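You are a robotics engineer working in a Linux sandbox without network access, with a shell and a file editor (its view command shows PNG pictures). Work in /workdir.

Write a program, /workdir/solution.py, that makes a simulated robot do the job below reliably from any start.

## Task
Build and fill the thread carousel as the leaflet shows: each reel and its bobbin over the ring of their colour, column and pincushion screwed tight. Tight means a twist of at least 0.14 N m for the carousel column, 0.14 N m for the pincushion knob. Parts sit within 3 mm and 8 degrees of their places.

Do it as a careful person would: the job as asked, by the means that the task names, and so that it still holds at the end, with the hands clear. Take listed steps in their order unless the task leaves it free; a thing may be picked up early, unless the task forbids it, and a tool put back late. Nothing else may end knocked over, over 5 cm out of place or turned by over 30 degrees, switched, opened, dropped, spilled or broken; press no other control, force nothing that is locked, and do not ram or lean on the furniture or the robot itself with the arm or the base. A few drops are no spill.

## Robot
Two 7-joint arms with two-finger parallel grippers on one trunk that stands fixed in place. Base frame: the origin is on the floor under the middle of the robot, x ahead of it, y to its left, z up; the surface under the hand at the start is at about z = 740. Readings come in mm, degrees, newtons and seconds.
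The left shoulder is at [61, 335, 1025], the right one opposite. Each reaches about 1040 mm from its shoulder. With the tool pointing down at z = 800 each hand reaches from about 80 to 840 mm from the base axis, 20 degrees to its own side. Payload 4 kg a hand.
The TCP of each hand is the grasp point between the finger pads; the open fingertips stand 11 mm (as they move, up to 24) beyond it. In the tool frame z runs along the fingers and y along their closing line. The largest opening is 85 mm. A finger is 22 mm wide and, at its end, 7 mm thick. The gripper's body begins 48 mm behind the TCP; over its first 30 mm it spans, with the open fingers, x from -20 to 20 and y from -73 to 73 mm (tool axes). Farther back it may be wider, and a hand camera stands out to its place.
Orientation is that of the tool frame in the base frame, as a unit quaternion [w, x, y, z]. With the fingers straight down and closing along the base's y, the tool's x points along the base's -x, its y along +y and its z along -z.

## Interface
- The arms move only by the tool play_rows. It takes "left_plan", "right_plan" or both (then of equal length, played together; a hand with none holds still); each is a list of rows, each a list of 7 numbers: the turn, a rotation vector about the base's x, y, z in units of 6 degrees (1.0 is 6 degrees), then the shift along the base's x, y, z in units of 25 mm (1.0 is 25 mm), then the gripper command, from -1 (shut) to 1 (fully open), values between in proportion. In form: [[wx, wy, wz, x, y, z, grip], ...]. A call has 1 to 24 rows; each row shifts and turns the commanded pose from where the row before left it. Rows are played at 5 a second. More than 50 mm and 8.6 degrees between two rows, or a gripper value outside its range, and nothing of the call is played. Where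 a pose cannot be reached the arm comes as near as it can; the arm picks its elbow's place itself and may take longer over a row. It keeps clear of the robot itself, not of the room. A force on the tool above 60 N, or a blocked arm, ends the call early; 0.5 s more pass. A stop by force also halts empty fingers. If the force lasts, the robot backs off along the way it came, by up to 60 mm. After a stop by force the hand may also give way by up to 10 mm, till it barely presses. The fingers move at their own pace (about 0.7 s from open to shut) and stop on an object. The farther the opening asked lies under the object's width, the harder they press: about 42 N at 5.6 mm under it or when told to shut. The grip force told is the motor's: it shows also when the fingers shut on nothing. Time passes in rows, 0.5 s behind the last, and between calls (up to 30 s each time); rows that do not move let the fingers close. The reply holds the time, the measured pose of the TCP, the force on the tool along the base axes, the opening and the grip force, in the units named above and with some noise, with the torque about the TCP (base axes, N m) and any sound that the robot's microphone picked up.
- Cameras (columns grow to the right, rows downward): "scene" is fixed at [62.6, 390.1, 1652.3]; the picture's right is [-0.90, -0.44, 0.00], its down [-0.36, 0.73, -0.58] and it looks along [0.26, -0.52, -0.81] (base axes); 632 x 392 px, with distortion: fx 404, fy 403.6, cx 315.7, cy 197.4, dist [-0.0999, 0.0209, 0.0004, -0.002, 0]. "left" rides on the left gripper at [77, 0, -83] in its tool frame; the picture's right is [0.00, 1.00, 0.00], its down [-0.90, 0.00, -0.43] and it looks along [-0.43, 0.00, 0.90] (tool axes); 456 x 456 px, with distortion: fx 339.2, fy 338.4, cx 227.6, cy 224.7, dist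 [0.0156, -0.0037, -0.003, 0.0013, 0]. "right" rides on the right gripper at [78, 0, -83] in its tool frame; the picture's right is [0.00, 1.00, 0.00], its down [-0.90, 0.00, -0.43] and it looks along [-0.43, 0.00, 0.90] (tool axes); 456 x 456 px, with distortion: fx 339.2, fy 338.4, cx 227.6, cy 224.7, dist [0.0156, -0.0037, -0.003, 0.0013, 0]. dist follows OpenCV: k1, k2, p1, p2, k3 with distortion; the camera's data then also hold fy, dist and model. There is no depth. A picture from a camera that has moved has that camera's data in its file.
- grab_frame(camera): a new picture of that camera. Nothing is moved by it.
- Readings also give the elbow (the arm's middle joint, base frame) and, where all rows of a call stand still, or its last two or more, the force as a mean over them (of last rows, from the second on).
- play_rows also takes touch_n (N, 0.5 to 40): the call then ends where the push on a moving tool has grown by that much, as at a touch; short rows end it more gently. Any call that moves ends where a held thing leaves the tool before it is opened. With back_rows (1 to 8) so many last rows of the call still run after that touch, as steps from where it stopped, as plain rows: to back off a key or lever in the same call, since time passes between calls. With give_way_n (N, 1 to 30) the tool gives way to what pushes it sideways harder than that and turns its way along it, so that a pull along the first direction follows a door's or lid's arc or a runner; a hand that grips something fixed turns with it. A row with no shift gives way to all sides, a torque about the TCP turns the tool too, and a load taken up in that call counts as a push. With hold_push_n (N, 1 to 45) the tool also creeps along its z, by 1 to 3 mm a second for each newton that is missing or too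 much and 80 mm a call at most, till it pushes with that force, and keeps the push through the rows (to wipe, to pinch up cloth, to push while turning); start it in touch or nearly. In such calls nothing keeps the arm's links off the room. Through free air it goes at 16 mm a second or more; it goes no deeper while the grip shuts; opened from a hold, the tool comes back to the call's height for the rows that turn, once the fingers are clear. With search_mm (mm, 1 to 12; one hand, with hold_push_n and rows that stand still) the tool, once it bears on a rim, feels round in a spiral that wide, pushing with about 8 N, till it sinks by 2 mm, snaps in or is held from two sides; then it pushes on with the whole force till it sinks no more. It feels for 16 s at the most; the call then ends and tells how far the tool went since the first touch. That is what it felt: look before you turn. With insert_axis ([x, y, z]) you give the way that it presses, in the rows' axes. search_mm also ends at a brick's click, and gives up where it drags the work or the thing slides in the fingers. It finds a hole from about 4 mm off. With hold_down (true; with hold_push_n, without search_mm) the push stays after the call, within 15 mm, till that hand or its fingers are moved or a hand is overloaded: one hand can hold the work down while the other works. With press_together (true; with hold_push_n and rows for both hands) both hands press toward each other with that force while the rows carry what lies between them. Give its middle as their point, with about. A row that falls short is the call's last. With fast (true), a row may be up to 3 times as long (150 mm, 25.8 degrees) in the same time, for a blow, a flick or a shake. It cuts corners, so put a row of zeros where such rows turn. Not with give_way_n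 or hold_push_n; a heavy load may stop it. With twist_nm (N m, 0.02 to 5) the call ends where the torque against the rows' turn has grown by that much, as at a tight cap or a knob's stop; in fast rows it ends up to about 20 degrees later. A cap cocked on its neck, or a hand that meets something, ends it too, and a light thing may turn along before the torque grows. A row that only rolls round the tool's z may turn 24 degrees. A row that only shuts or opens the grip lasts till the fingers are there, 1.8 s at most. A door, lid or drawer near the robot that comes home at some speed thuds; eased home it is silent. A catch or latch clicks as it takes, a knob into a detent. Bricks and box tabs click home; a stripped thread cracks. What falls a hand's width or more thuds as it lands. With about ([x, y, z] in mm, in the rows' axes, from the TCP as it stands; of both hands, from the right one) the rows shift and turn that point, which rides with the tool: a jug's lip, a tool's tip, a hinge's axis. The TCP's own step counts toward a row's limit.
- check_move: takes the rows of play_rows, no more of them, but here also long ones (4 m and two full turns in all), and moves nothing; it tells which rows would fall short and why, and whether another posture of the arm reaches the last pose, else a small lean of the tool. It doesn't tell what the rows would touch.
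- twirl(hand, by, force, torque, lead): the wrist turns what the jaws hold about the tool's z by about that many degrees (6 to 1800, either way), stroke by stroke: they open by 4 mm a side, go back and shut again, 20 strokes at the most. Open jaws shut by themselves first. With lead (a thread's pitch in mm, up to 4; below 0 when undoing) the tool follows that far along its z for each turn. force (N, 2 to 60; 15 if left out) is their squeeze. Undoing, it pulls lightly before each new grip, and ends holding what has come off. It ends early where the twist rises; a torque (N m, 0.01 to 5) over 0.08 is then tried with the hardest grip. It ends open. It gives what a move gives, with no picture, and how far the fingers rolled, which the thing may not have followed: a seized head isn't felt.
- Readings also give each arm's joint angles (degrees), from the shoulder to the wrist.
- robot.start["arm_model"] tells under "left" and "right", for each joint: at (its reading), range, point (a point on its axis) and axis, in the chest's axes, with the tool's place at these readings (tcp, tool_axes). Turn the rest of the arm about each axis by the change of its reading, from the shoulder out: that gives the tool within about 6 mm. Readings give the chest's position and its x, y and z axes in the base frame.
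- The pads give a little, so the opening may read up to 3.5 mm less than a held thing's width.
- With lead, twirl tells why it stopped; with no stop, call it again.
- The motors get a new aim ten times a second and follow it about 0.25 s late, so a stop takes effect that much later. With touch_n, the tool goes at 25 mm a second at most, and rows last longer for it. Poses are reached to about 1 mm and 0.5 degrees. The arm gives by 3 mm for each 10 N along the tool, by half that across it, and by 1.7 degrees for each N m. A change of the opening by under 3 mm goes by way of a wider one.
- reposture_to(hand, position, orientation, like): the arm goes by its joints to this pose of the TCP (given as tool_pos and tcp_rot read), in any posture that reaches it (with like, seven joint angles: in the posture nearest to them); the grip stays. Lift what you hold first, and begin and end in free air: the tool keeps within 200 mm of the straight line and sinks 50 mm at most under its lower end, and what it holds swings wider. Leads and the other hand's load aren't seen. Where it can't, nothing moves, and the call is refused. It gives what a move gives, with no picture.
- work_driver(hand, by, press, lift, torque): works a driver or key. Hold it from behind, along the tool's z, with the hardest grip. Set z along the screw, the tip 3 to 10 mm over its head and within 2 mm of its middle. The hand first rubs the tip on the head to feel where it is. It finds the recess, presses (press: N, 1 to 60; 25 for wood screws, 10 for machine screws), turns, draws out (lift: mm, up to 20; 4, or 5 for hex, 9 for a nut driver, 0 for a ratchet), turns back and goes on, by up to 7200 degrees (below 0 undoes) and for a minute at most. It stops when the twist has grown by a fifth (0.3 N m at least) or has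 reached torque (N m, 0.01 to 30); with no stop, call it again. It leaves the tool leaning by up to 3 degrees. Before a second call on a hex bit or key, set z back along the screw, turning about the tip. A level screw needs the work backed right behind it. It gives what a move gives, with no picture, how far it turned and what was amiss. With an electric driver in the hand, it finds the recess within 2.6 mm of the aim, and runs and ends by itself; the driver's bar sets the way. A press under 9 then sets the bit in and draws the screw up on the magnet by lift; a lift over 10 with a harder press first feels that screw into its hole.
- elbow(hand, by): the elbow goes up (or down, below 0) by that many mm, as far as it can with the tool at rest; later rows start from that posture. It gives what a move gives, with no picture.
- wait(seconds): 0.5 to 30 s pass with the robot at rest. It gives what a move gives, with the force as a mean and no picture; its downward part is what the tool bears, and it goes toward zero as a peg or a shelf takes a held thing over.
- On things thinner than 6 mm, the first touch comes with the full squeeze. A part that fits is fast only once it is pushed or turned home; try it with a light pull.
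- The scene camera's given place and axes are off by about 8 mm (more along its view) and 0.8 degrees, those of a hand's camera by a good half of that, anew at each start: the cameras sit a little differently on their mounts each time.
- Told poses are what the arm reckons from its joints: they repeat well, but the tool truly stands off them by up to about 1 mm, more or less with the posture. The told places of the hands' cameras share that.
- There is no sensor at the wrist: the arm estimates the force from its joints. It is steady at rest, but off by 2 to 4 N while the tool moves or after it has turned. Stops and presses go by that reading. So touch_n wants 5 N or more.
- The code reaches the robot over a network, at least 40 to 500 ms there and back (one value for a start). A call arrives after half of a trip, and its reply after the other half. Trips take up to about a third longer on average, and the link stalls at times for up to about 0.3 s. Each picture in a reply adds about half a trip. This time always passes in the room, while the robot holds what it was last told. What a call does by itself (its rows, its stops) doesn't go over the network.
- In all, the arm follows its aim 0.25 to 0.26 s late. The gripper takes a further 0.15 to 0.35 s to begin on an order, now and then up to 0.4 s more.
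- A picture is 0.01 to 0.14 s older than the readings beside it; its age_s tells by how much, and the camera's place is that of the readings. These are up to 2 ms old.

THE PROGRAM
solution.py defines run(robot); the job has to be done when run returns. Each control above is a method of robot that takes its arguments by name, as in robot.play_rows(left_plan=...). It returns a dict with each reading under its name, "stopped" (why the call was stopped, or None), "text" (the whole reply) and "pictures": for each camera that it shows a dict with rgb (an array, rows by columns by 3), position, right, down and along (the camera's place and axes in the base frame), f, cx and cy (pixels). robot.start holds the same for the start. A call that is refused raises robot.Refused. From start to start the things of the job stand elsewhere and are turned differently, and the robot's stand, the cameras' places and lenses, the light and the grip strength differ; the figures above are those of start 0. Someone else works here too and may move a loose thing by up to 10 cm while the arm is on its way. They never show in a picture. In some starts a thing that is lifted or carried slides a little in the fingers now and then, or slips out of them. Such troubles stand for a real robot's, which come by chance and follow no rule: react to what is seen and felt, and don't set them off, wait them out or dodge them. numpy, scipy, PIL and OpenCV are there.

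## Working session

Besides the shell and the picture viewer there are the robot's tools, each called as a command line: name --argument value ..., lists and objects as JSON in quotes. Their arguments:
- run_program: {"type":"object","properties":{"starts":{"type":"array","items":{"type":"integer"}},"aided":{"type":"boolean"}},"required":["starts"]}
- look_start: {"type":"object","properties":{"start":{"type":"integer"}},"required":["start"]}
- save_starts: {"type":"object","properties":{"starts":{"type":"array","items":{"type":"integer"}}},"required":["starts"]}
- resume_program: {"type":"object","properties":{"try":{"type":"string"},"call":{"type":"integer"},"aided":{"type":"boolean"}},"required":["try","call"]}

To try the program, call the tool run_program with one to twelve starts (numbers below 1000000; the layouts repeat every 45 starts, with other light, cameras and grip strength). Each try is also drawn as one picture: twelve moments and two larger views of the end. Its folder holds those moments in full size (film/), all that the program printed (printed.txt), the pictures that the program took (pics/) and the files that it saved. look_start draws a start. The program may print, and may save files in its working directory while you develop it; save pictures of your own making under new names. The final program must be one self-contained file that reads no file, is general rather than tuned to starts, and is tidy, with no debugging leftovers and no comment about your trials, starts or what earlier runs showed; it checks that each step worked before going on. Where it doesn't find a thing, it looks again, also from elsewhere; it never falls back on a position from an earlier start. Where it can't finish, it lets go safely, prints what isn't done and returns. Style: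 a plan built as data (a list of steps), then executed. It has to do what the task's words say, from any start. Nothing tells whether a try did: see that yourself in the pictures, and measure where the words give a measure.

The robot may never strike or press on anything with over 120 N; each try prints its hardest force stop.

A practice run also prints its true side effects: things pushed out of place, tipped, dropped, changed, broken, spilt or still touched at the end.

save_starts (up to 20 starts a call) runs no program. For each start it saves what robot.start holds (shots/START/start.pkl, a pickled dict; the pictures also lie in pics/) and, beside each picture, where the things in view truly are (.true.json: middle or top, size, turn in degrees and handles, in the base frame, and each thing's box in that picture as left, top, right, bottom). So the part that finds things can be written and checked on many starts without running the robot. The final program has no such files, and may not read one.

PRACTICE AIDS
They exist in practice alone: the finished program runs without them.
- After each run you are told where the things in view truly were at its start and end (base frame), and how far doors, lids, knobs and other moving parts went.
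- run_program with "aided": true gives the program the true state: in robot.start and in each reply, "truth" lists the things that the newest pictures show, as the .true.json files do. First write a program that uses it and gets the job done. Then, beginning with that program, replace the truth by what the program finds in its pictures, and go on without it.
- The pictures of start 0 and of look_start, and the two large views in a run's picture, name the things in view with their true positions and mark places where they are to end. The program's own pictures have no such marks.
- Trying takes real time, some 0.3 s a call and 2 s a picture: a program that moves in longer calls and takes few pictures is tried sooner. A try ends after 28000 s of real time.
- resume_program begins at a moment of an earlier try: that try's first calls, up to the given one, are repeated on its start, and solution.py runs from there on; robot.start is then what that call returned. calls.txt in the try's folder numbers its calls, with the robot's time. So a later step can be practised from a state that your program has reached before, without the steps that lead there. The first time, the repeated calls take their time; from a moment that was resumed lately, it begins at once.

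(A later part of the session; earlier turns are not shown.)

```bash
cd /workdir; sed -n 40,95p src/b_vision.py; ls runs; ls tmp; cat tmp/t11.py; cat tmp/v.py; cat tmp/t7.py; cat tmp/t12.py
```

```text
        axes = self.tool_R @ CAMERA_AXES
        self.R, self.eye = axes @ turn(error[3:]), self.tool_t + self.tool_R @ CAMERA_PLACE + axes @ error[:3]

    def from_tool(self):
        """This view, with the tool's frame as its world."""
        view = copy.copy(self)
        view.R, view.eye = self.tool_R.T @ self.R, (self.eye - self.tool_t) @ self.tool_R
        view.tool_R, view.tool_t, view.load = np.eye(3), np.zeros(3), None
        return view

    def read_colours(self, white):
        glare = ramp(self.rgb[..., 1], 220, 245)
        rgb = (self.rgb / (white + glare[..., None] * (1 - white))).astype(np.float32)
        hue, sat, _ = cv2.split(cv2.cvtColor(cv2.GaussianBlur(rgb, (0, 0), 0.6), cv2.COLOR_RGB2HSV))
        least = rgb.min(2).clip(0, 255).astype(np.uint8)
        strokes = (np.ones((1, 51)), np.ones((51, 1)), np.eye(37), np.eye(37)[::-1])
        streaks = np.max([cv2.morphologyEx(least, cv2.MORPH_OPEN, k.astype(np.uint8)) for k in strokes], 0)

        def hued(low, high, fade, full):
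            off = abs(wrap(hue - (low + high) / 2)) - (high - low) / 2
            return ramp(off, fade, 0) * ramp(sat / (1 - 0.55 * glare), 0.12, full)

        grey = ramp(sat, 0.32, 0.2)
        paints = dict(red=hued(-12, 6, 8, 0.42), yellow=hued(42, 55 + 10 * glare, 7, 0.48),
                      green=hued(100, 155, 18, 0.25), blue=hued(215, 240, 14, 0.3), teal=hued(172, 202, 14, 0.22),
                      wood=hued(27, 39 + 15 * glare, 8, 0.27) * ramp(sat, 0.75, 0.6),
                      brown=hued(8, 24, 10, 0.25) * ramp(sat, 0.75, 0.6),
                      white=grey * ramp(least / (cv2.medianBlur(least, 91) + 6.0), 1.05, 1.35),
                      speck=grey * ramp(least / (streaks + 6.0), 1.03, 1.4))
        paints["pale"] = np.maximum(paints["wood"], ramp(self.rgb[..., 0], 235, 248) * ramp(least, 170, 200))
        paints["bare"] = np.maximum(ramp(sat, 0.27, 0.15), paints["teal"])
        self.paints = {name: image.astype(np.float32) for name, image in paints.items()}

    def project(self, points):
        q = (points - self.eye) @ self.R
        depth = np.maximum(q[..., 2], 1)
        x, y = np.clip(q[..., 0] / depth, -1.5, 1.5), np.clip(q[..., 1] / depth, -1.5, 1.5)
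        k1, k2, p1, p2, k3 = self.lens
        r2 = x * x + y * y
        bulge = 1 + r2 * (k1 + r2 * (k2 + r2 * k3))
        return np.stack([x * bulge + 2 * p1 * x * y + p2 * (r2 + 2 * x * x),
                         y * bulge + p1 * (r2 + 2 * y * y) + 2 * p2 * x * y], -1) * self.focal + self.centre

    def across(self, points, along):
        """Pixels of points on an edge, and the edge's normals in the picture."""
        pixels = self.project(points)
        return pixels, unit(self.project(points + 0.01 * along) - pixels)[:, ::-1] * [-1, 1]

    def scale(self, point):
        return self.focal[0] / max((point - self.eye) @ self.R[:, 2], 30)

    def shows(self, points, others=()):
        """Which points are in the frame, and hidden neither by the fingers nor by other things."""
        pixels = self.project(points)
        u, v = pixels.T
        shown = (u > 3) & (v > 3) & (u < self.rgb.shape[1] - 4) & (v < self.rgb.shape[0] - 4)
002_start1
005_start0
006_start45
006_start46
006_start47
006_start48
006_start49
006_start50
006_start51
006_start52
006_start53
006_start54
006_start55
006_start56
007_start0
008_start0
009_start87
009_start90
010_start141
010_start142
010_start144
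010_start147
010_start149
010_start152
010_start163
010_start166
010_start169
010_start170
010_start172
010_start175
011_start0
012_start0
013_start0
014_start0
015_start0
016_start0
017_start0
018_start0
019_start2
019_start3
019_start7
019_start9
020_start9
021_start2
021_start3
021_start9
022_start0
a.png
all1.sh
b.png
cal.py
core.py
dev.py
e1.py
e2.py
e3.py
e4.py
e5.py
e6.py
e7.py
e8.py
ed.py
geo.py
hooks.py
lib0.py
lib1.py
loads.py
m0.png
m12.png
m16.png
m4.png
m8.png
mk.py
mo.py
mont.py
o1.txt
o2.txt
pad.py
pad2.py
prof.out
prof.py
src_019
src_021
t1.py
t10.py
t11.py
t12.py
t2.py
t3.py
t4.py
t5.py
t6.py
t7.py
t8.py
t9.py
tab.py
tab2.py
tier.py
tiercal.pkl
v.py
v1.py
v2.py
v3.py
v4.py
v5.py
v6.py
x0.pkl
x1.py
x2.py
import sys; a2=sys.argv[1:]; sys.argv[0]='x'
exec(open('/workdir/tmp/t10.py').read())
ims=[]
for d,vs,st in cases(a2):
    j=job_of(vs[-1]); t0=time.time(); j.follow_carousel(vs,st); p=j.mounted[st.base]
    c=[x for x in vs[-1].truth if 'peg' in x['name'] and norm(x['centre']-p.middle)<12]
    print(vs[0].n,st.name,'%.2f'%p.score,p.axis[:2]*57.3,'top',p.point(84),c and ((p.middle-c[0]['centre']).round(1),c[0]['tilt']),'%.1fs'%(time.time()-t0))
    for v in vs: ims.append(draw(v,[p]+[t for t in [v.load] if t],27,v.project(p.point(76)),170))
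sheet(ims[:64],8)
"""v.py rundir n[:half[:cx:cy]] ... : pictures with the state's outlines (state of the NEXT picture if n is followed by +)"""
exec(open('/workdir/tmp/dev.py').read())
def loadpic(d,n):
    r=pickle.load(open(f'{d}/{n}.pkl','rb')); (h,p),=r['pictures'].items(); st=r['state']; k=int(h=='left')
    v=View(p,r['last'][h+'_tool_pos'],r['last'][h+'_finger_gap']); v.hand=h; v.n=n; v.truth=r['truth']
    if st['cams'][k]: v.mount(st['cams'][k][0]); v.read_colours(st['cams'][k][1])
    v.things=[Thing(*t) for t in st['things']]; v.mounted={a:v.things[i] for a,i in st['mounted'].items()}; v.mats=[Thing(*t) for t in st['mats']]
    v.load=st['loads'][k] and Thing(*st['loads'][k]).placed_by(v.tool_R,v.tool_t); return v
def draw(v,things,half=228,c=(228,228),size=456):
    k=size/2/half; c=np.array(c,float)
    im=cv2.warpAffine(v.rgb[:,:,::-1].astype(np.uint8),np.array([[k,0,(half-c[0])*k],[0,k,(half-c[1])*k]]),(size,size),flags=cv2.INTER_CUBIC)
    for t in things:
        for u in outline(t,v,[o for o in things+v.things if norm(o.t-t.t)>8]).pixels: cv2.circle(im,tuple(np.round((u-c+half)*k).astype(int)),0,(255,0,255),-1)
    cv2.putText(im,str(v.n),(2,14),0,.5,(0,255,255)); return im
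if __name__=='__main__' and sys.argv[0].endswith('/v.py'):
    ims=[]
    for a in sys.argv[2:]:
        bare=a.endswith('b'); a=[int(x) for x in a.rstrip('b').split(':')]; v=loadpic(sys.argv[1],a[0])
        ims.append(draw(v,[] if bare else v.things+[v.load]*bool(v.load),*(a[1:2]),*([a[2:]] if a[2:] else [])))
    sheet(ims,min(3,len(ims)))
"""offline: plans for dropped things"""
import sys; args=sys.argv[1:]
exec(open('/workdir/tmp/v.py').read().split("if __name__")[0])
import re,time
plan={s.name:s for s in make_plan()}
class R:
    Refused=KeyError
    start={f'{h}_{k}':v for h,y in (('left',502),('right',-502)) for k,v in dict(tcp_rot=[0,1,0,0],tool_pos=[330,y,1040],finger_gap=85,grasp_force=0).items()}
def job_of(f):
    d=pickle.load(open(f,'rb')); j=Job(R); b=j.bench
    b.mats=[Thing(*t) for t in d['mats']]; b.things=[Thing(*t) for t in d['things']]; b.leaflet=d['leaflet']; b.foreign=d['foreign']; b.mounds=d['mounds']*1.0
    j.mounted={k:b.things[i] for k,i in d['mounted'].items()}; return j
def show(tr,direct): return '%s %s c%.0f pick %s place %s'%(tr.arm.hand[0],'direct' if direct else 'staged',tr.cost,tr.pick.pose.round().astype(int),tr.place.pose.round().astype(int)[2:])
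def state_for(d,name):
    return f"{d}/state_{re.search('== '+name+r' after call (\d+)',open(d+'/log.txt').read())[1]}.pk"
if __name__=='__main__' and sys.argv[0].endswith('t7.py'):
    rng=np.random.default_rng(int(args[4]) if args[4:] else 0)
    for d in args[2].split(','):
      for k in range(int(args[3])):
        j=job_of(state_for(d,args[0])); st=plan[args[0]]; t=j.part(st.kind,st.colour)
        for _ in range(999):
            spot=(t.t+j.disc.t)/2+np.r_[rng.uniform(-120,120,2),0]; spot[2]=750; fl=j.bench.floors(spot,t.size,t)
            ps=list(rest_poses(t,spot,fl[:1],[int(args[1])])); p=ps[rng.integers(len(ps))]
            pts=p.shape.bodies[0].skin[0]@p.R.T+p.t
            if len(fl)==1 and fl[0]<750 and min(o.distance(pts).min() for o in j.bench.besides(t))>2 and j.bench.vacant(spot+30*UP): break
        t.take_pose(p); t0=time.time()
        try: print(t.middle.round(),round(bearing(t.axis)),show(*j.choose(t,st)),'%.1fs'%(time.time()-t0),flush=True)
        except Mishap as e: print(t.middle.round(),round(bearing(t.axis)),e,'%.1fs'%(time.time()-t0),flush=True)
exec(open('/workdir/tmp/v.py').read().split("if __name__")[0])
d='/workdir/runs/021_start3'
ns=[int(f.split('/')[-1][:-4]) for f in glob.glob(d+'/*.pkl')]
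vs=[loadpic(d,n) for n in sorted(ns) if n>495]
P=np.array([633,201,759.]); vs=[v for v in vs if v.shows(P[None])[0]]
print([v.n for v in vs])
ims=[draw(v,[],26*v.scale(P),v.project(P),300) for v in vs]
d='/workdir/runs/021_start2'; ns=sorted(int(f.split('/')[-1][:-4]) for f in glob.glob(d+'/*.pkl'))
P=np.array([570,18,921.])
for n in ns[-3:]+[759,762,667]:
    if n in ns:
        v=loadpic(d,n)
        if v.shows(P[None])[0]: ims.append(draw(v,[v.mounted['knob']],26*v.scale(P),v.project(P),300))
sheet(ims,4)
```

```bash
cd /workdir; grep -nE '^==|^  !|is_seated|search|recover|insert|catch|find_car' runs/021_start2/log.txt | cut -c1-220 | head -150
```

```text
43:== washer after call 36 at 57s
63:  insert (right, washer) -> True off [-0.4 -0.5 -0.4] cpu 0.0
67:  is_seated (right, <washer [569.6  17.5 760.1] tilt 0.8 s 1.10>, washer) -> True  ERR [ 0.6 -0.5  0.4] tilt 1/0 cpu 0.1
68:== large tier after call 58 at 109s
91:  insert (left, large tier) -> True off [0.4 0.2 0.1] cpu 0.0
95:  is_seated (left, <large tier [569.7  17.6 764.6] tilt 0.3 s 0.93>, large tier) -> True  ERR [-0.3 -0.5 -0.6] tilt 0/0 cpu 1.8
96:== column after call 85 at 152s
117:  insert (left, column) -> True off [ 1.2 -0.2  4.8] cpu 0.0
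118:    #106 181s play_ l {'hold_push_n': 5, 'insert_axis': [0, 0, -1]} n4 [569.2, 18.0, 887.8] F [2.0, -0.4, 4.2] Tz -0.02 g 25.6 38.6  
119:    #107 184s play_ l {'hold_push_n': 5, 'insert_axis': [0, 0, -1]} n9 [569.3, 18.3, 887.4] F [2.8, -0.3, 3.9] Tz -0.01 g 25.2 38.3  
121:    #109 187s play_ l {'hold_push_n': 2, 'insert_axis': [0, 0, -1]} n4 [569.3, 18.2, 887.4] F [3.0, 0.0, 2.2] Tz -0.16 g 25.2 38.4  
122:  catch_thread (left) -> True  cpu 0.0
130:  is_seated (left, <column [569.9  18.8 796. ] tilt 0.1 s 0.64>, column) -> True  cpu 0.2
131:== green peg after call 115 at 322s
154:    #138 362s play_ r {'hold_push_n': 8, 'insert_axis': [0, 0, -1]} n10 [572.0, -43.3, 856.7] F [-0.3, -1.5, 7.4] Tz -0.13 g 5.6 36.4  
155:    #139 366s play_ r {'hold_push_n': 8, 'insert_axis': [0, 0, -1], 'search_mm': 4} n10 [571.3, -45.5, 846.1] F [-2.5, 0.4, 2.5] Tz 0.01 g 5.2 37.2 stopped in row 10 (right hand): it sank and bears again, or is held 
156:  insert (right, green peg) -> True off [-0.4 -2.  -2.1] cpu 0.0
160:  is_seated (right, <peg [572.3 -43.4 767.7] tilt 3.6 s 0.74>, green peg) -> True  ERR [ 0.4  0.1 -0.3] tilt 4/4 cpu 0.6
161:== blue peg after call 142 at 369s
182:  insert (right, blue peg) -> True off [-0.3  0.  -1.5] cpu 0.0
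186:  is_seated (right, <peg [631.1  21.1 768.1] tilt 0.6 s 0.55>, blue peg) -> True  ERR [ 0.5 -0.1  0.1] tilt 1/0 cpu 0.6
187:== red peg after call 165 at 396s
208:  insert (right, red peg) -> True off [ 0.  -0.1 -1.9] cpu 0.0
212:  is_seated (right, <peg [567.4  79.6 768.3] tilt 0.2 s 0.75>, red peg) -> True  ERR [ 0.4 -0.2  0.3] tilt 0/0 cpu 0.6
213:== yellow peg after call 188 at 427s
234:    #209 455s play_ r {'hold_push_n': 8, 'insert_axis': [0, 0, -1]} n10 [514.4, 13.2, 857.3] F [-1.4, 0.1, 7.7] Tz 0.01 g 5.2 36.5  
235:    #210 472s play_ r {'hold_push_n': 8, 'insert_axis': [0, 0, -1], 'search_mm': 4} n10 [514.8, 13.6, 856.3] F [-1.3, 0.5, 5.9] Tz -0.04 g 5.2 36.8  ['the right tool went since the first touch: [0.4, 0.3, -1.0]']
236:  insert (right, yellow peg) -> False off [ 1.3  1.2 12.8] cpu 0.0
243:    #219 483s play_ r {'hold_push_n': 8, 'insert_axis': [0, 0, -1]} n10 [514.6, 15.9, 856.2] F [0.6, -0.6, 7.9] Tz -0.07 g 5.2 36.4  
244:    #220 500s play_ r {'hold_push_n': 8, 'insert_axis': [0, 0, -1], 'search_mm': 4} n10 [515.0, 16.5, 855.7] F [0.1, -0.8, 9.3] Tz -0.14 g 5.2 36.2  ['the right tool went since the first touch: [0.5, 0.8, -1.0]']
245:  insert (right, yellow peg) -> False off [ 1.5  0.9 12.1] cpu 0.0
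257:  recover (<peg [ 655.2 -310.4  752.1] tilt 0.8 s 0.65>) -> None  cpu 0.1
261:  find_carousel () -> None  cpu 1.8
284:    #264 568s play_ r {'hold_push_n': 8, 'insert_axis': [0, 0, -1]} n10 [509.1, 24.6, 850.0] F [-1.8, -0.5, 7.0] Tz 0.05 g 5.2 36.3  
285:  insert (right, yellow peg) -> True off [0.6 0.7 0.5] cpu 0.0
289:  is_seated (right, <peg [508.3  23.  768. ] tilt 0.0 s 0.73>, yellow peg) -> True  ERR [ 0.3 -0.  -0. ] tilt 0/0 cpu 0.6
290:== green reel after call 267 at 572s
311:    #288 602s play_ r {'hold_push_n': 8, 'insert_axis': [0, 0, -1]} n10 [565.3, -48.4, 898.4] F [-1.8, 2.7, 8.2] Tz -0.03 g 30.0 39.4  
312:    #289 619s play_ r {'hold_push_n': 8, 'insert_axis': [0, 0, -1], 'search_mm': 4} n10 [568.5, -51.6, 895.4] F [-2.2, 0.5, 8.3] Tz 0.08 g 30.0 39.1  ['the right tool went since the first touch: [3.1, -3.1, -3.0]']
313:  insert (right, green reel) -> False off [ 3.6 -8.1 67.5] cpu 0.0
325:  recover (<green reel [ 635.5 -396.1  739.6] tilt 0.5 s 1.02>) -> None  cpu 0.1
328:  find_carousel () -> None  cpu 1.8
351:    #332 687s play_ r {'hold_push_n': 8, 'insert_axis': [0, 0, -1]} n10 [552.2, -44.4, 898.2] F [1.5, -0.8, 7.2] Tz -0.09 g 29.6 39.2  
352:    #333 705s play_ r {'hold_push_n': 8, 'insert_axis': [0, 0, -1], 'search_mm': 4} n10 [554.8, -47.0, 827.5] F [1.1, -1.2, 5.0] Tz 0.16 g 29.6 38.6  ['the right tool went since the first touch: [2.7, -2.6, -70.4]']
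353:  insert (right, green reel) -> True off [ 5.  -1.3 -0.1] cpu 0.0
357:  is_seated (right, <green reel [557.2 -42.7 778.3] tilt 0.1 s 0.46>, green reel) -> False  ERR [-3.7  1.3 -0.7] tilt 0/0 cpu 0.7
362:  find_carousel () -> None  cpu 1.8
373:== blue reel after call 353 at 743s
396:  insert (left, blue reel) -> True off [-0.7 -1.7  0. ] cpu 0.0
400:  is_seated (left, <blue reel [629.5   8.  778.7] tilt 0.2 s 0.83>, blue reel) -> True  ERR [-0.4 -1.  -0.3] tilt 0/180 cpu 0.7
401:== red reel after call 378 at 795s
423:  insert (right, red reel) -> True off [-0.6  0.8 -1.3] cpu 0.0
427:  is_seated (right, <red reel [578.6  81.3 778.8] tilt 0.5 s 0.83>, red reel) -> True  ERR [ 0.5  1.1 -0.2] tilt 1/0 cpu 0.8
428:== yellow reel after call 402 at 835s
451:  insert (left, yellow reel) -> True off [-0.1 -0.6 -1.1] cpu 0.0
455:  is_seated (left, <yellow reel [506.8  26.3 778.5] tilt 1.0 s 0.69>, yellow reel) -> True  ERR [-0.8  1.1 -0.5] tilt 1/0 cpu 0.7
456:== green bobbin after call 427 at 880s
477:  insert (left, green bobbin) -> True off [ 0.2 -0.3 -1.1] cpu 0.0
481:  is_seated (left, <green bobbin [561.8 -44.5 832.3] tilt 0.2 s 0.83>, green bobbin) -> True  ERR [-1.1 -0.5 -1. ] tilt 0/0 cpu 0.8
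482:== blue bobbin after call 450 at 911s
505:  insert (right, blue bobbin) -> True off [-0.   0.1 -1.2] cpu 0.0
509:  is_seated (right, <blue bobbin [629.4  10.8 832.6] tilt 0.5 s 0.92>, blue bobbin) -> True  ERR [-0.6 -1.1 -0.7] tilt 1/0 cpu 0.6
510:== red bobbin after call 475 at 948s
532:  insert (right, red bobbin) -> True off [-0.2 -0.2 -1. ] cpu 0.0
536:  is_seated (right, <red bobbin [577.   80.2 832.8] tilt 0.5 s 0.90>, red bobbin) -> True  ERR [-0.   1.2 -0.4] tilt 0/0 cpu 0.7
537:== yellow bobbin after call 499 at 983s
560:  insert (left, yellow bobbin) -> True off [-0.  -0.1 -1.2] cpu 0.0
564:  is_seated (left, <yellow bobbin [508.4  25.6 832.6] tilt 0.2 s 0.80>, yellow bobbin) -> True  ERR [-0.6 -0.4 -0.6] tilt 0/0 cpu 0.7
565:== small tier after call 524 at 1023s
587:  insert (left, small tier) -> True off [ 0.2 -0.1 -0.2] cpu 0.0
591:  is_seated (left, <small tier [569.2  18.5 869.6] tilt 0.2 s 0.56>, small tier) -> True  ERR [-0.7 -0.5 -0.6] tilt 0/0 cpu 0.5
592:== knob after call 550 at 1058s
620:  ! update (<knob [431.3 267.5 749.2] tilt 0.3 s 1.02>, knob, (v577), 14) Mishap('the knob is not where it was')
623:  recover (<knob [431.3 267.5 749.2] tilt 0.3 s 1.02>) -> None  cpu 0.0
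626:  search (<knob [496.4 342.2 748.8] tilt 0.0 s 1.07>, knob) -> None  cpu 0.8
646:  insert (left, knob) -> True off [-0.6 -0.6  7.5] cpu 0.0
647:    #605 1150s play_ l {'hold_push_n': 5, 'insert_axis': [0, 0, -1]} n4 [569.2, 18.4, 938.8] F [-3.7, -0.3, 5.1] Tz -0.12 g 39.3 38.8  
648:    #606 1153s play_ l {'hold_push_n': 5, 'insert_axis': [0, 0, -1]} n9 [570.0, 18.8, 938.2] F [-4.6, 2.5, 5.9] Tz 0.01 g 39.3 38.7  
650:    #608 1156s play_ l {'hold_push_n': 2, 'insert_axis': [0, 0, -1]} n4 [570.0, 18.8, 938.1] F [-2.6, 3.3, 6.1] Tz 0.01 g 39.3 38.9  
651:  catch_thread (left) -> True  cpu 0.0
660:  is_seated (left, <knob [570.2  18.6 902.5] tilt 0.7 s 0.83>, knob) -> True  cpu 0.2
661:== first thimble after call 615 at 1360s
687:  recover (<thimble [ 362.5 -181.2  739.7] tilt 1.0 s 0.86>) -> None  cpu 0.1
691:  find_carousel () -> None  cpu 1.9
711:  insert (left, first thimble) -> True off [ 0.2 -1.   0.5] cpu 0.0
715:  is_seated (left, <thimble [537.9  23.8 877.2] tilt 0.7 s 0.79>, first thimble) -> True  cpu 0.2
716:== second thimble after call 670 at 1455s
725:  recover (<thimble [ 381.7 -341.2  748.9] tilt 94.0 s 0.87>) -> None  cpu 0.0
733:  recover (<thimble [ 382.8 -340.8  748.7] tilt 93.6 s 0.89>) -> None  cpu 0.0
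741:  recover (<thimble [ 383.1 -341.8  748.7] tilt 93.8 s 0.91>) -> None  cpu 0.0
784:  insert (right, second thimble) -> True off [0.3 0.2 0.4] cpu 0.0
788:  is_seated (right, <thimble [582.  -12.2 877.6] tilt 0.5 s 0.78>, second thimble) -> True  cpu 0.2
789:== third thimble after call 733 at 1646s
855:  insert (left, third thimble) -> True off [-0.6 -0.5  0.4] cpu 0.0
859:  is_seated (left, <thimble [590.8  44.3 877.3] tilt 0.2 s 0.51>, third thimble) -> True  cpu 0.2
```

```bash
cd /workdir; awk '/^== knob/{f=1} f' runs/021_start3/log.txt | cut -c1-330 | head -90; cat runs/021_start3/printed.txt
```

```text
== knob after call 450 at 934s
  choose (<knob [599.4 244.8 743.2] tilt 22.1 s 1.01>, knob) -> ([left cost 3.2 pick [608.1 240.9 777.4   9.   20.1 -24. ] 1.7 place [460.6  21.9 937.8   0.   -0.  -45. ] 0.0], True)  cpu 0.4
    #452 939s play_ l  n16 [604.7, 241.0, 835.7] F [-0.6, 0.0, 0.8] Tz 0.1 g 33.6 0.1  
    #453 941s play_ l  n1 [604.7, 241.0, 835.6] F [0.9, 1.1, -0.2] Tz 0.06 g 85.2 0.1  
  update (<knob [597.7 237.2 742.8] tilt 25.9 s 0.98>, knob, (v454), 14) -> None  cpu 0.3
  choose (<knob [597.7 237.2 742.8] tilt 25.9 s 0.98>, knob, left) -> ([left cost 2.7 pick [611.7 243.7 774.6 -10.9  23.5   9.9] 1.3 place [463.4  19.1 937.8   0.   -0.   45. ] 0.3], True)  cpu 0.1
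    #456 945s play_ l  n9 [612.3, 244.5, 821.3] F [-0.2, -0.4, 0.3] Tz -0.14 g 85.2 0.0  
  update (<knob [598.2 238.4 743.7] tilt 25.3 s 0.98>, knob, (v454, v457), 5) -> None  cpu 0.5
  choose (<knob [598.2 238.4 743.7] tilt 25.3 s 0.98>, knob, left) -> ([left cost 2.2 pick [611.9 244.6 775.6 -10.4  23.1   9.2] 0.8 place [463.4  19.1 937.8   0.   -0.   -0. ] 0.2], True)  cpu 0.1
    #458 948s play_ l  n1 [612.2, 244.3, 821.2] F [1.1, 0.5, -0.6] Tz -0.11 g 48.4 0.1  
    #459 949s play_ l  n2 [612.1, 243.9, 807.9] F [-0.3, 1.5, 0.8] Tz 0.2 g 48.4 0.0  
    #460 951s play_ l {'touch_n': 7} n7 [611.7, 244.1, 775.6] F [-0.2, 0.0, -0.9] Tz -0.09 g 48.4 0.1  
    #461 953s play_ l  n1 [611.8, 244.2, 776.1] F [0.3, -0.3, -0.8] Tz -0.21 g 40.4 22.8  
  grip (<knob [598.2 238.4 743.7] tilt 25.3 s 0.98>, [left cost 2.2 pick [611.9 244.6 775.6 -10.4  23.1   9.2] 0.8 place [463.4  19.1 937.8   0.   -0.   -0. ] 0.2]) -> None <knob [ 0.4  0.  35.7] tilt 179.9 s 0.98> cpu 0.0
    #462 954s play_ l {'touch_n': 14} n5 [611.7, 245.0, 795.1] F [-0.8, 0.7, 0.4] Tz 0.01 g 40.0 22.9  
    #463 check ['left hand would fall short: row 7 (row 7: joint 6 at its end (1 is at the shoulder); short by 14.0 mm and 0.0 degrees; another posture of the arm reaches the last pose)']
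    #464 956s play_ l  n1 [611.7, 245.1, 795.1] F [-1.9, 0.0, 0.2] Tz -0.02 g 40.0 23.1  
    #466 958s play_ l  n4 [612.4, 244.5, 822.9] F [-0.9, 0.4, 0.7] Tz 0.01 g 40.0 22.8  
    #467 961s play_ l {'touch_n': 6} n11 [612.2, 244.4, 776.1] F [0.7, -1.2, 0.0] Tz -0.05 g 40.0 23.1 stopped in row 11 (left hand): TOUCH 
    #468 963s play_ l  n1 [612.1, 244.4, 776.0] F [-0.6, -0.2, -0.6] Tz 0.02 g 48.0 0.1  
    #469 964s play_ l  n5 [612.1, 244.6, 822.0] F [1.5, -0.4, -2.4] Tz -0.27 g 48.0 0.0  
    #470 968s play_ l  n11 [329.8, 501.7, 1040.0] F [1.0, -0.5, -1.6] Tz -0.02 g 48.0 0.1  
    #471 969s repos l  n0 [329.8, 502.8, 1039.4] F [0.4, 0.1, -1.3] Tz 0.02 g 48.0 0.2  
  recover (<knob [598.9 238.1 743.6] tilt 24.9 s 0.98>) -> None  cpu 0.0
  choose (<knob [598.9 238.1 743.6] tilt 24.9 s 0.98>, knob) -> ([left cost 2.2 pick [611.3 243.9 773.  -10.5  22.6  10. ] 1.7 place [463.4  19.1 934.9   0.   -0.   -0. ] 0.1], True)  cpu 0.1
    #473 973s play_ l  n11 [604.4, 242.8, 837.5] F [0.2, -0.5, -1.9] Tz 0.01 g 48.0 0.0  
    #474 975s play_ l  n1 [605.3, 242.0, 837.4] F [-0.3, -0.3, -1.0] Tz 0.0 g 85.2 0.1  
  update (<knob [599.8 241.4 744. ] tilt 22.9 s 0.98>, knob, (v475), 14) -> None  cpu 0.3
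  choose (<knob [599.8 241.4 744. ] tilt 22.9 s 0.98>, knob, left) -> ([left cost 3.2 pick [609.9 242.8 778.   -0.8  22.8 -13. ] 1.5 place [462.4  22.9 937.8   0.   -0.  -75. ] 0.2], True)  cpu 0.2
    #477 979s play_ l  n10 [609.4, 242.2, 822.2] F [2.2, 0.2, -0.8] Tz -0.05 g 85.2 0.0  
  update (<knob [601.1 244.7 746.3] tilt 25.4 s 1.00>, knob, (v475, v478), 5) -> None  cpu 0.5
  choose (<knob [601.1 244.7 746.3] tilt 25.4 s 1.00>, knob, left) -> ([left cost 2.7 pick [610.1 237.5 779.9  15.9  19.8 -38.8] 1.1 place [459.5  20.1 937.8   0.   -0.  -15. ] 0.2], True)  cpu 0.2
    #480 983s play_ l  n6 [610.0, 238.6, 825.0] F [0.4, -0.1, -2.1] Tz -0.1 g 85.2 0.1  
  update (<knob [600.9 244.  746. ] tilt 24.3 s 1.00>, knob, (v475, v478, v481), 5) -> None  cpu 0.7
  choose (<knob [600.9 244.  746. ] tilt 24.3 s 1.00>, knob, left) -> ([left cost 3.1 pick [613.8 235.1 780.8  13.7  20.  -34.5] 0.7 place [463.4  19.1 940.7   0.   -0.  -30. ] 0.2], True)  cpu 0.2
    #482 986s play_ l  n1 [610.4, 238.4, 825.0] F [1.1, -0.5, -2.4] Tz -0.11 g 48.0 0.1  
    #483 987s play_ l  n2 [614.2, 234.5, 810.2] F [1.0, 0.0, -1.6] Tz 0.03 g 48.0 0.1  
    #484 989s play_ l {'touch_n': 7} n6 [613.6, 235.2, 780.8] F [-0.5, 0.3, -0.5] Tz 0.09 g 48.0 0.0  
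    #485 991s play_ l  n1 [614.2, 235.0, 782.7] F [0.1, -1.3, 1.1] Tz -0.05 g 39.1 23.1  
  grip (<knob [600.9 244.  746. ] tilt 24.3 s 1.00>, [left cost 3.1 pick [613.8 235.1 780.8  13.7  20.  -34.5] 0.7 place [463.4  19.1 940.7   0.   -0.  -30. ] 0.2]) -> None <knob [ 0.3  0.  40.1] tilt 179.8 s 1.00> cpu 0.0
    #486 992s play_ l {'touch_n': 14} n5 [613.8, 235.1, 801.0] F [-0.9, 0.8, 0.2] Tz -0.17 g 37.6 22.9  
    #487 check ['left hand would fall short: row 8 (row 8: joint 6 at its end (1 is at the shoulder); short by 18.0 mm and 1.0 degrees; another posture of the arm reaches the last pose)']
    #488 994s play_ l  n1 [613.6, 235.2, 800.6] F [-0.1, 1.0, 1.0] Tz -0.16 g 37.6 22.8  
    #490 996s play_ l  n4 [613.5, 234.9, 825.7] F [0.0, 1.1, 1.0] Tz 0.09 g 25.9 0.0  
  ! recover (<knob [600.9 244.  746. ] tilt 24.3 s 1.00>) Mishap('the knob slipped out of the fingers')
    #491 997s play_ l  n1 [613.1, 235.2, 824.7] F [-0.6, 0.7, 2.1] Tz 0.13 g 25.9 0.0 stopped in row 1 (left hand): the held thing left the tool 
    #492 998s play_ l  n1 [613.1, 235.2, 824.7] F [-1.3, 1.1, 1.8] Tz 0.12 g 48.0 0.1  
    #493 1000s play_ l  n5 [613.0, 235.6, 864.4] F [0.2, 1.6, 0.7] Tz -0.21 g 48.0 0.1  
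    #494 1004s play_ l  n11 [330.5, 502.4, 1041.0] F [-1.0, 0.9, 1.3] Tz 0.0 g 48.0 0.2  
    #495 1006s repos l  n0 [330.0, 502.7, 1039.3] F [-1.2, 0.4, 1.4] Tz 0.11 g 48.0 0.0  
  recover (<knob [599.8 244.4 788. ] tilt 24.5 s 1.00>) -> None  cpu 0.0
    #497 1010s play_ l  n11 [613.0, 202.9, 917.8] F [-1.0, 0.8, -0.3] Tz 0.02 g 48.0 0.0  
    #498 1012s play_ l  n1 [612.5, 201.8, 916.6] F [-0.8, 1.0, 0.4] Tz 0.05 g 85.2 0.1  
    #501 1018s play_ l  n19 [625.7, 274.4, 914.7] F [-1.1, 1.2, 0.6] Tz 0.04 g 85.2 0.1  
    #503 1025s play_ l  n10 [329.5, 502.3, 1040.0] F [-0.5, -0.8, 0.9] Tz -0.06 g 85.2 0.0  
    #504 1026s repos l  n0 [329.9, 502.1, 1039.6] F [-0.2, 0.0, 2.6] Tz -0.1 g 85.2 0.0  
    #505 1028s play_ r  n1 [329.9, -502.3, 1039.4] F [-0.3, 0.3, -0.6] Tz -0.11 g 85.2 0.0  
    #506 1030s play_ r  n4 [235.1, -389.4, 976.9] F [-0.5, 0.0, -0.5] Tz -0.18 g 85.2 0.0  
    #508 1032s play_ r  n7 [234.3, -130.8, 976.7] F [-1.2, 0.8, -0.6] Tz -0.21 g 85.2 0.1  
    #510 1035s play_ r  n4 [386.6, -129.4, 977.1] F [-0.6, -0.9, -0.2] Tz -0.17 g 85.2 0.0  
    #512 1038s play_ r  n7 [383.8, -390.5, 977.9] F [-0.4, -0.2, 0.4] Tz 0.02 g 85.2 0.2  
    #514 1040s play_ r  n4 [526.0, -389.5, 976.5] F [-0.7, 0.4, -0.1] Tz -0.14 g 85.2 0.0  
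    #516 1042s play_ r  n7 [525.1, -129.5, 977.2] F [-0.8, 0.1, -1.1] Tz -0.02 g 85.2 0.1  
    #518 1044s play_ r  n2 [573.7, -130.1, 976.7] F [-0.4, -0.5, 0.3] Tz -0.16 g 85.2 0.0  
    #520 1048s play_ r  n7 [574.3, -389.0, 977.8] F [0.2, 0.2, 0.0] Tz -0.08 g 85.2 0.0  
    #522 1051s play_ r  n7 [330.4, -502.7, 1039.5] F [0.6, 0.5, -0.6] Tz 0.01 g 85.2 0.1  
    #523 1053s play_ l  n4 [235.3, 390.0, 977.0] F [-1.2, 2.4, 1.3] Tz 0.16 g 85.2 0.0  
    #525 1056s play_ l  n7 [234.3, 130.6, 977.3] F [-0.6, 1.3, 1.5] Tz 0.11 g 85.2 0.1  
    #527 1058s play_ l  n4 [386.6, 130.1, 976.6] F [-1.0, 1.5, 1.5] Tz 0.08 g 85.2 0.1  
    #529 1061s play_ l  n7 [384.0, 389.8, 978.7] F [-0.9, 0.2, 1.8] Tz 0.09 g 85.2 0.0  
    #531 1063s play_ l  n4 [526.0, 389.8, 975.5] F [-2.3, 1.5, 1.9] Tz 0.12 g 85.2 0.0  
    #533 1067s play_ l  n7 [525.0, 130.7, 977.7] F [-1.9, 0.9, 1.8] Tz 0.09 g 85.2 0.1  
    #535 1068s play_ l  n2 [573.7, 131.1, 976.2] F [-1.4, 1.3, 2.3] Tz 0.01 g 85.2 0.0  
    #537 1072s play_ l  n7 [573.5, 388.9, 977.3] F [-1.6, 1.0, 1.7] Tz 0.05 g 85.2 0.1  
    #539 1074s play_ l  n7 [329.6, 501.4, 1040.4] F [0.5, 1.2, 2.0] Tz 0.03 g 85.2 0.1  
  search (<knob [632.1 201.1 740. ] tilt 0.0 s 0.67>, knob) -> None  cpu 7.8
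  choose (<knob [632.1 201.1 740. ] tilt 0.0 s 0.67>, knob) -> ([left cost 1.3 pick [632.1 201.1 772.4   0.    0.  -30. ] 0.8 place [463.4  19.1 934.9   0.   -0.   -0. ] 0.1], True)  cpu 0.1
    #541 1082s play_ l  n12 [630.9, 201.7, 835.0] F [-0.2, 0.7, 2.4] Tz -0.02 g 85.2 0.2  
  update (<knob [618.9 192.1 758.1] tilt 92.2 s 0.61>, knob, (v542), 14) -> None  cpu 0.2
  ! choose (<knob [618.9 192.1 758.1] tilt 92.2 s 0.61>, knob, left) Mishap('there is no way to take the knob')
    #543 1090s play_ l  n12 [331.3, 502.4, 1039.8] F [-0.9, 1.5, 1.7] Tz 0.08 g 85.2 0.0  
    #544 1097s repos l  n0 [330.0, 502.7, 1040.3] F [-0.5, 1.4, 1.4] Tz 0.07 g 85.2 0.0  
  recover (<knob [618.9 192.1 758.1] tilt 92.2 s 0.61>) -> None  cpu 0.0
  ! choose (<knob [618.9 192.1 758.1] tilt 92.2 s 0.61>, knob) Mishap('there is no way to take the knob')
  recover (<knob [618.9 192.1 758.1] tilt 92.2 s 0.61>) -> None  cpu 0.0
  ! choose (<knob [618.9 192.1 758.1] tilt 92.2 s 0.61>, knob) Mishap('there is no way to take the knob')
  recover (<knob [618.9 192.1 758.1] tilt 92.2 s 0.61>) -> None  cpu 0.0
  ! choose (<knob [618.9 192.1 758.1] tilt 92.2 s 0.61>, knob) Mishap('there is no way to take the knob')
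  recover (<knob [618.9 192.1 758.1] tilt 92.2 s 0.61>) -> None  cpu 0.0
  ! choose (<knob [618.9 192.1 758.1] tilt 92.2 s 0.61>, knob) Mishap('there is no way to take the knob')
knob: the left arm cannot go to [ 463.   19. 1012.]
knob: the left arm cannot go to [ 463.   19. 1015.]
knob: the knob slipped out of the fingers
knob: there is no way to take the knob
knob: there is no way to take the knob
knob: there is no way to take the knob
knob: there is no way to take the knob
knob: there is no way to take the knob
knob: there is no way to take the knob
knob: there is no way to take the knob
Stopped: the knob could not be fitted.
Not done: knob, first thimble, second thimble, third thimble
```

```bash
cd /workdir; grep -h "check \[" runs/019_*/log.txt runs/02[01]_*/log.txt | cut -c1-420; cat runs/021_start9/printed.txt | head -20; cat tmp/t1.py tmp/t4.py tmp/t10.py tmp/dev.py
```

```text
    #675 check ['left hand would fall short: row 10, 11, 12, 13, 14, 15, 16 (row 10: the arm would meet the other arm; short by 1.0 mm and 4.0 degrees; no clear posture reaches the last pose from here; it does with the tool turned by [-7.0, 1.0, -13.0] degrees about the base axes)']
    #681 check ['left hand would fall short: row 13, 14, 15 (row 13: the arm would meet the other arm; short by 1.0 mm and 5.0 degrees; no clear posture reaches the last pose from here; it does with the tool turned by [-11.0, 1.0, -10.0] degrees about the base axes)']
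    #687 check ['left hand would fall short: row 14, 15 (row 14: the arm would meet the other arm; short by 2.0 mm and 6.0 degrees; no clear posture reaches the last pose from here; it does with the tool turned by [-11.0, 1.0, -10.0] degrees about the base axes)']
    #463 check ['left hand would fall short: row 7 (row 7: joint 6 at its end (1 is at the shoulder); short by 14.0 mm and 0.0 degrees; another posture of the arm reaches the last pose)']
    #487 check ['left hand would fall short: row 8 (row 8: joint 6 at its end (1 is at the shoulder); short by 18.0 mm and 1.0 degrees; another posture of the arm reaches the last pose)']
washer: the washer slipped out of the fingers
red reel: the red reel is not to be found
red reel: the red reel is not to be found
red reel: the red reel is not to be found
red reel: the red reel is not to be found
red reel: the red reel is not to be found
red reel: the red reel is not to be found
red reel: the red reel is not to be found
red reel: the red reel is not to be found
red reel: the red reel is not to be found
red reel: the red reel is not to be found
Stopped: the red reel could not be fitted.
Not done: red reel, yellow reel, green bobbin, blue bobbin, red bobbin, yellow bobbin, small tier, knob, first thimble, second thimble, third thimble
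exec(open('/workdir/tmp/dev.py').read())
ims=[]
for d in sys.argv[2:]:
    t0=time.time(); V,T,cal=loadrun(d); t1=time.time(); b=read_bench(V); t2=time.time()
    out=[]
    for t in b.things:
        e=truth_err(t,T)
        if e and (norm(e[0])>3.5 or abs(e[1]-min(t.tilt,180-t.tilt if t.shape.reversible else 999))>8) and not (t.kind=='thimble' and norm(e[0])>30): out.append(f'{t} {e[0]} tilt {t.tilt:.0f}/{e[1]}')
    print(d[-3:],len(b.things),'t %.0f %.0f'%(t1-t0,t2-t1),'mats',[int(m.score*100) for m in b.mats],'next',CELLS[0,b.foreign[0],1].max(initial=-999)-b.things[0].t[1].round(),'leaf',b.leaflet[0][0].round()-b.things[0].t[0].round(),' '.join('%.0f'%(t.score*100) for t in b.things),out,flush=True)
    row=[crop(best_views(V,t.middle,b.besides(t),1)[0],[t],b.things,size=130) for t in b.things if t.kind not in('peg','foot','large tier')]
    ims+=(row+[np.zeros((130,130,3),np.uint8)]*16)[:16]
    pickle.dump(([(t.kind,t.colour,t.R,t.t) for t in b.mats+b.things],b.leaflet,b.foreign,b.mounds),open(d+'/bench.pk','wb'))
sheet(ims,16 if len(ims)>48 else 8,sys.argv[1])
exec(open('/workdir/tmp/dev.py').read())
class FR:
    Refused=KeyError
    start={f'{h}_{k}':v for h,y in (('left',502),('right',-502)) for k,v in dict(tcp_rot=[0,1,0,0],tool_pos=[330,y,1040],finger_gap=85,grasp_force=0,force=[0,0,0]).items()}
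def jobof(d):
    j=Job(FR); T,j.bench.leaflet,j.bench.foreign,j.bench.mounds=pickle.load(open(d+'/bench.pk','rb'))
    T=[Thing(*t) for t in T]; j.bench.mats=T[:2]; j.bench.things=T[2:]; j.mounted['foot']=j.bench.of_kind('foot')[0]; return j
for d in sys.argv[1:]:
    j=jobof(d); out=[]; t00=time.time()
    for st in make_plan():
        th=j.part(st.kind,st.colour)
        for _ in range(4):
            t0=time.time()
            try: tr,direct=j.choose(th,st)
            except Mishap as e: out.append(f'!!{st.name} {th.t} tilt {th.tilt:.0f}'); th.take_pose(j.seat(st)); break
            beta=angle_between(-axes_of(tr.pick.pose)[:,2],tr.pick.thing.axis)
            out.append(f"{st.kind[:2]}:{tr.arm.hand[0]}{tr.cost:.0f}"+(f'b{beta:.0f}' if beta>1 else '')+('' if direct else f'>S{tr.place.thing.tilt:.0f}')+(f'({time.time()-t0:.0f}s)' if time.time()-t0>2 else ''))
            th.take_pose(tr.place.thing)
            if direct: break
        j.mounted[st.name]=th
    print(d[-3:],'%.0fs'%(time.time()-t00),' '.join(out),flush=True)
import sys; args=sys.argv[1:]
exec(open('/workdir/tmp/v.py').read().split("if __name__")[0])
import re
plan={s.name:s for s in make_plan()}
def job_of(v):
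    j=Job.__new__(Job); j.bench=Bench(); j.bench.things=v.things; j.bench.mats=v.mats; j.mounted=v.mounted; return j
def cases(dirs):
  for d in dirs:
    L=open(d+'/log.txt').read().split('\n')
    for i,l in enumerate(L):
        m=re.match(r'  follow_carousel \(\((v\d+, v\d+)\), (\w+ (reel|bobbin))\)',l)
        if m: yield d,[loadpic(d,int(n)) for n in re.findall(r'\d+',m[1])],plan[m[2]]
if sys.argv[0].endswith('t10.py'):
  ims=[]
  for d,vs,st in cases(args):
    p=vs[-1].mounted[st.base]
    for v in vs: ims.append(draw(v,[],36,v.project(p.point(78)),170))
  sheet(ims[:64],8)
import sys,glob,os,pickle,time
exec(''.join(open(f).read() for f in sorted(glob.glob('/workdir/src/[a-%s]_*.py'%os.environ.get('UPTO','z')))))
np.set_printoptions(suppress=True,linewidth=190,precision=1)
def loadrun(d):
    V=[];T={}
    for f in sorted(glob.glob(d+'/[0-9]*.pkl'),key=lambda f:int(os.path.basename(f)[:-4])):
        r=pickle.load(open(f,'rb'))
        for h,p in r['pictures'].items():
            v=View(p,r['last'][h+'_tool_pos'],r['last'][h+'_finger_gap']);v.hand=h;v.tag=r.get('tag');v.raw=p['rgb'];V.append(v)
        tr=r.get('truth',[]); tr=tr['things'] if isinstance(tr,dict) else tr
        for t in tr: T[t['name'],tuple(np.round(np.array(t['centre'])/8))]=t
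    cal={}
    for h in ('right','left'):
        W=[v for v in V if v.hand==h]; cal[h]=e,w=calibrate([v for v in W if v.boxes[0,0,1]>40][:10])
        for v in W: v.mount(e); v.read_colours(w)
    return V,list(T.values()),cal
def crop(view,things,others=(),size=200,c=None,half=None):
    t=things[0]; c=view.project(t.middle if c is None else c); h=half or (t.size+6)*view.scale(t.middle); k=size/2/h
    im=cv2.warpAffine(view.rgb[:,:,::-1].astype(np.uint8),np.array([[k,0,(h-c[0])*k],[0,k,(h-c[1])*k]]),(size,size),flags=cv2.INTER_CUBIC)
    for t,col in zip(things,[(255,0,255),(0,255,0),(255,255,0)]*9):
        for u in outline(t,view,[o for o in others if o is not t]).pixels: cv2.circle(im,tuple(np.round((u-c+h)*k).astype(int)),0 if size<250 else 1,col,-1)
    t=things[0]; cv2.putText(im,f'{t} {t.score:.2f} t{t.tilt:.0f}',(2,11),0,.38,(0,255,255)); return im
def sheet(ims,cols,f='/workdir/tmp/a.png'):
    ims=list(ims)
    while len(ims)%cols: ims.append(np.zeros_like(ims[0]))
    cv2.imwrite(f,np.vstack([np.hstack(ims[i:i+cols]) for i in range(0,len(ims),cols)]))
NAMES={'foot':'foot','washer':'washer','large tier':'large','small tier':'small','peg':'peg','reel':'cotton','bobbin':'bobbin','thimble':'thimble'}
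def truth_err(t,T):
    c=[x for x in T if NAMES.get(t.kind,'?') in x['name']]
    if not c: return None
    x=min(c,key=lambda x:norm(x['centre']-t.middle)); return t.middle-x['centre'],min(x['tilt'],180-x['tilt']) if t.shape.reversible else x['tilt']
```

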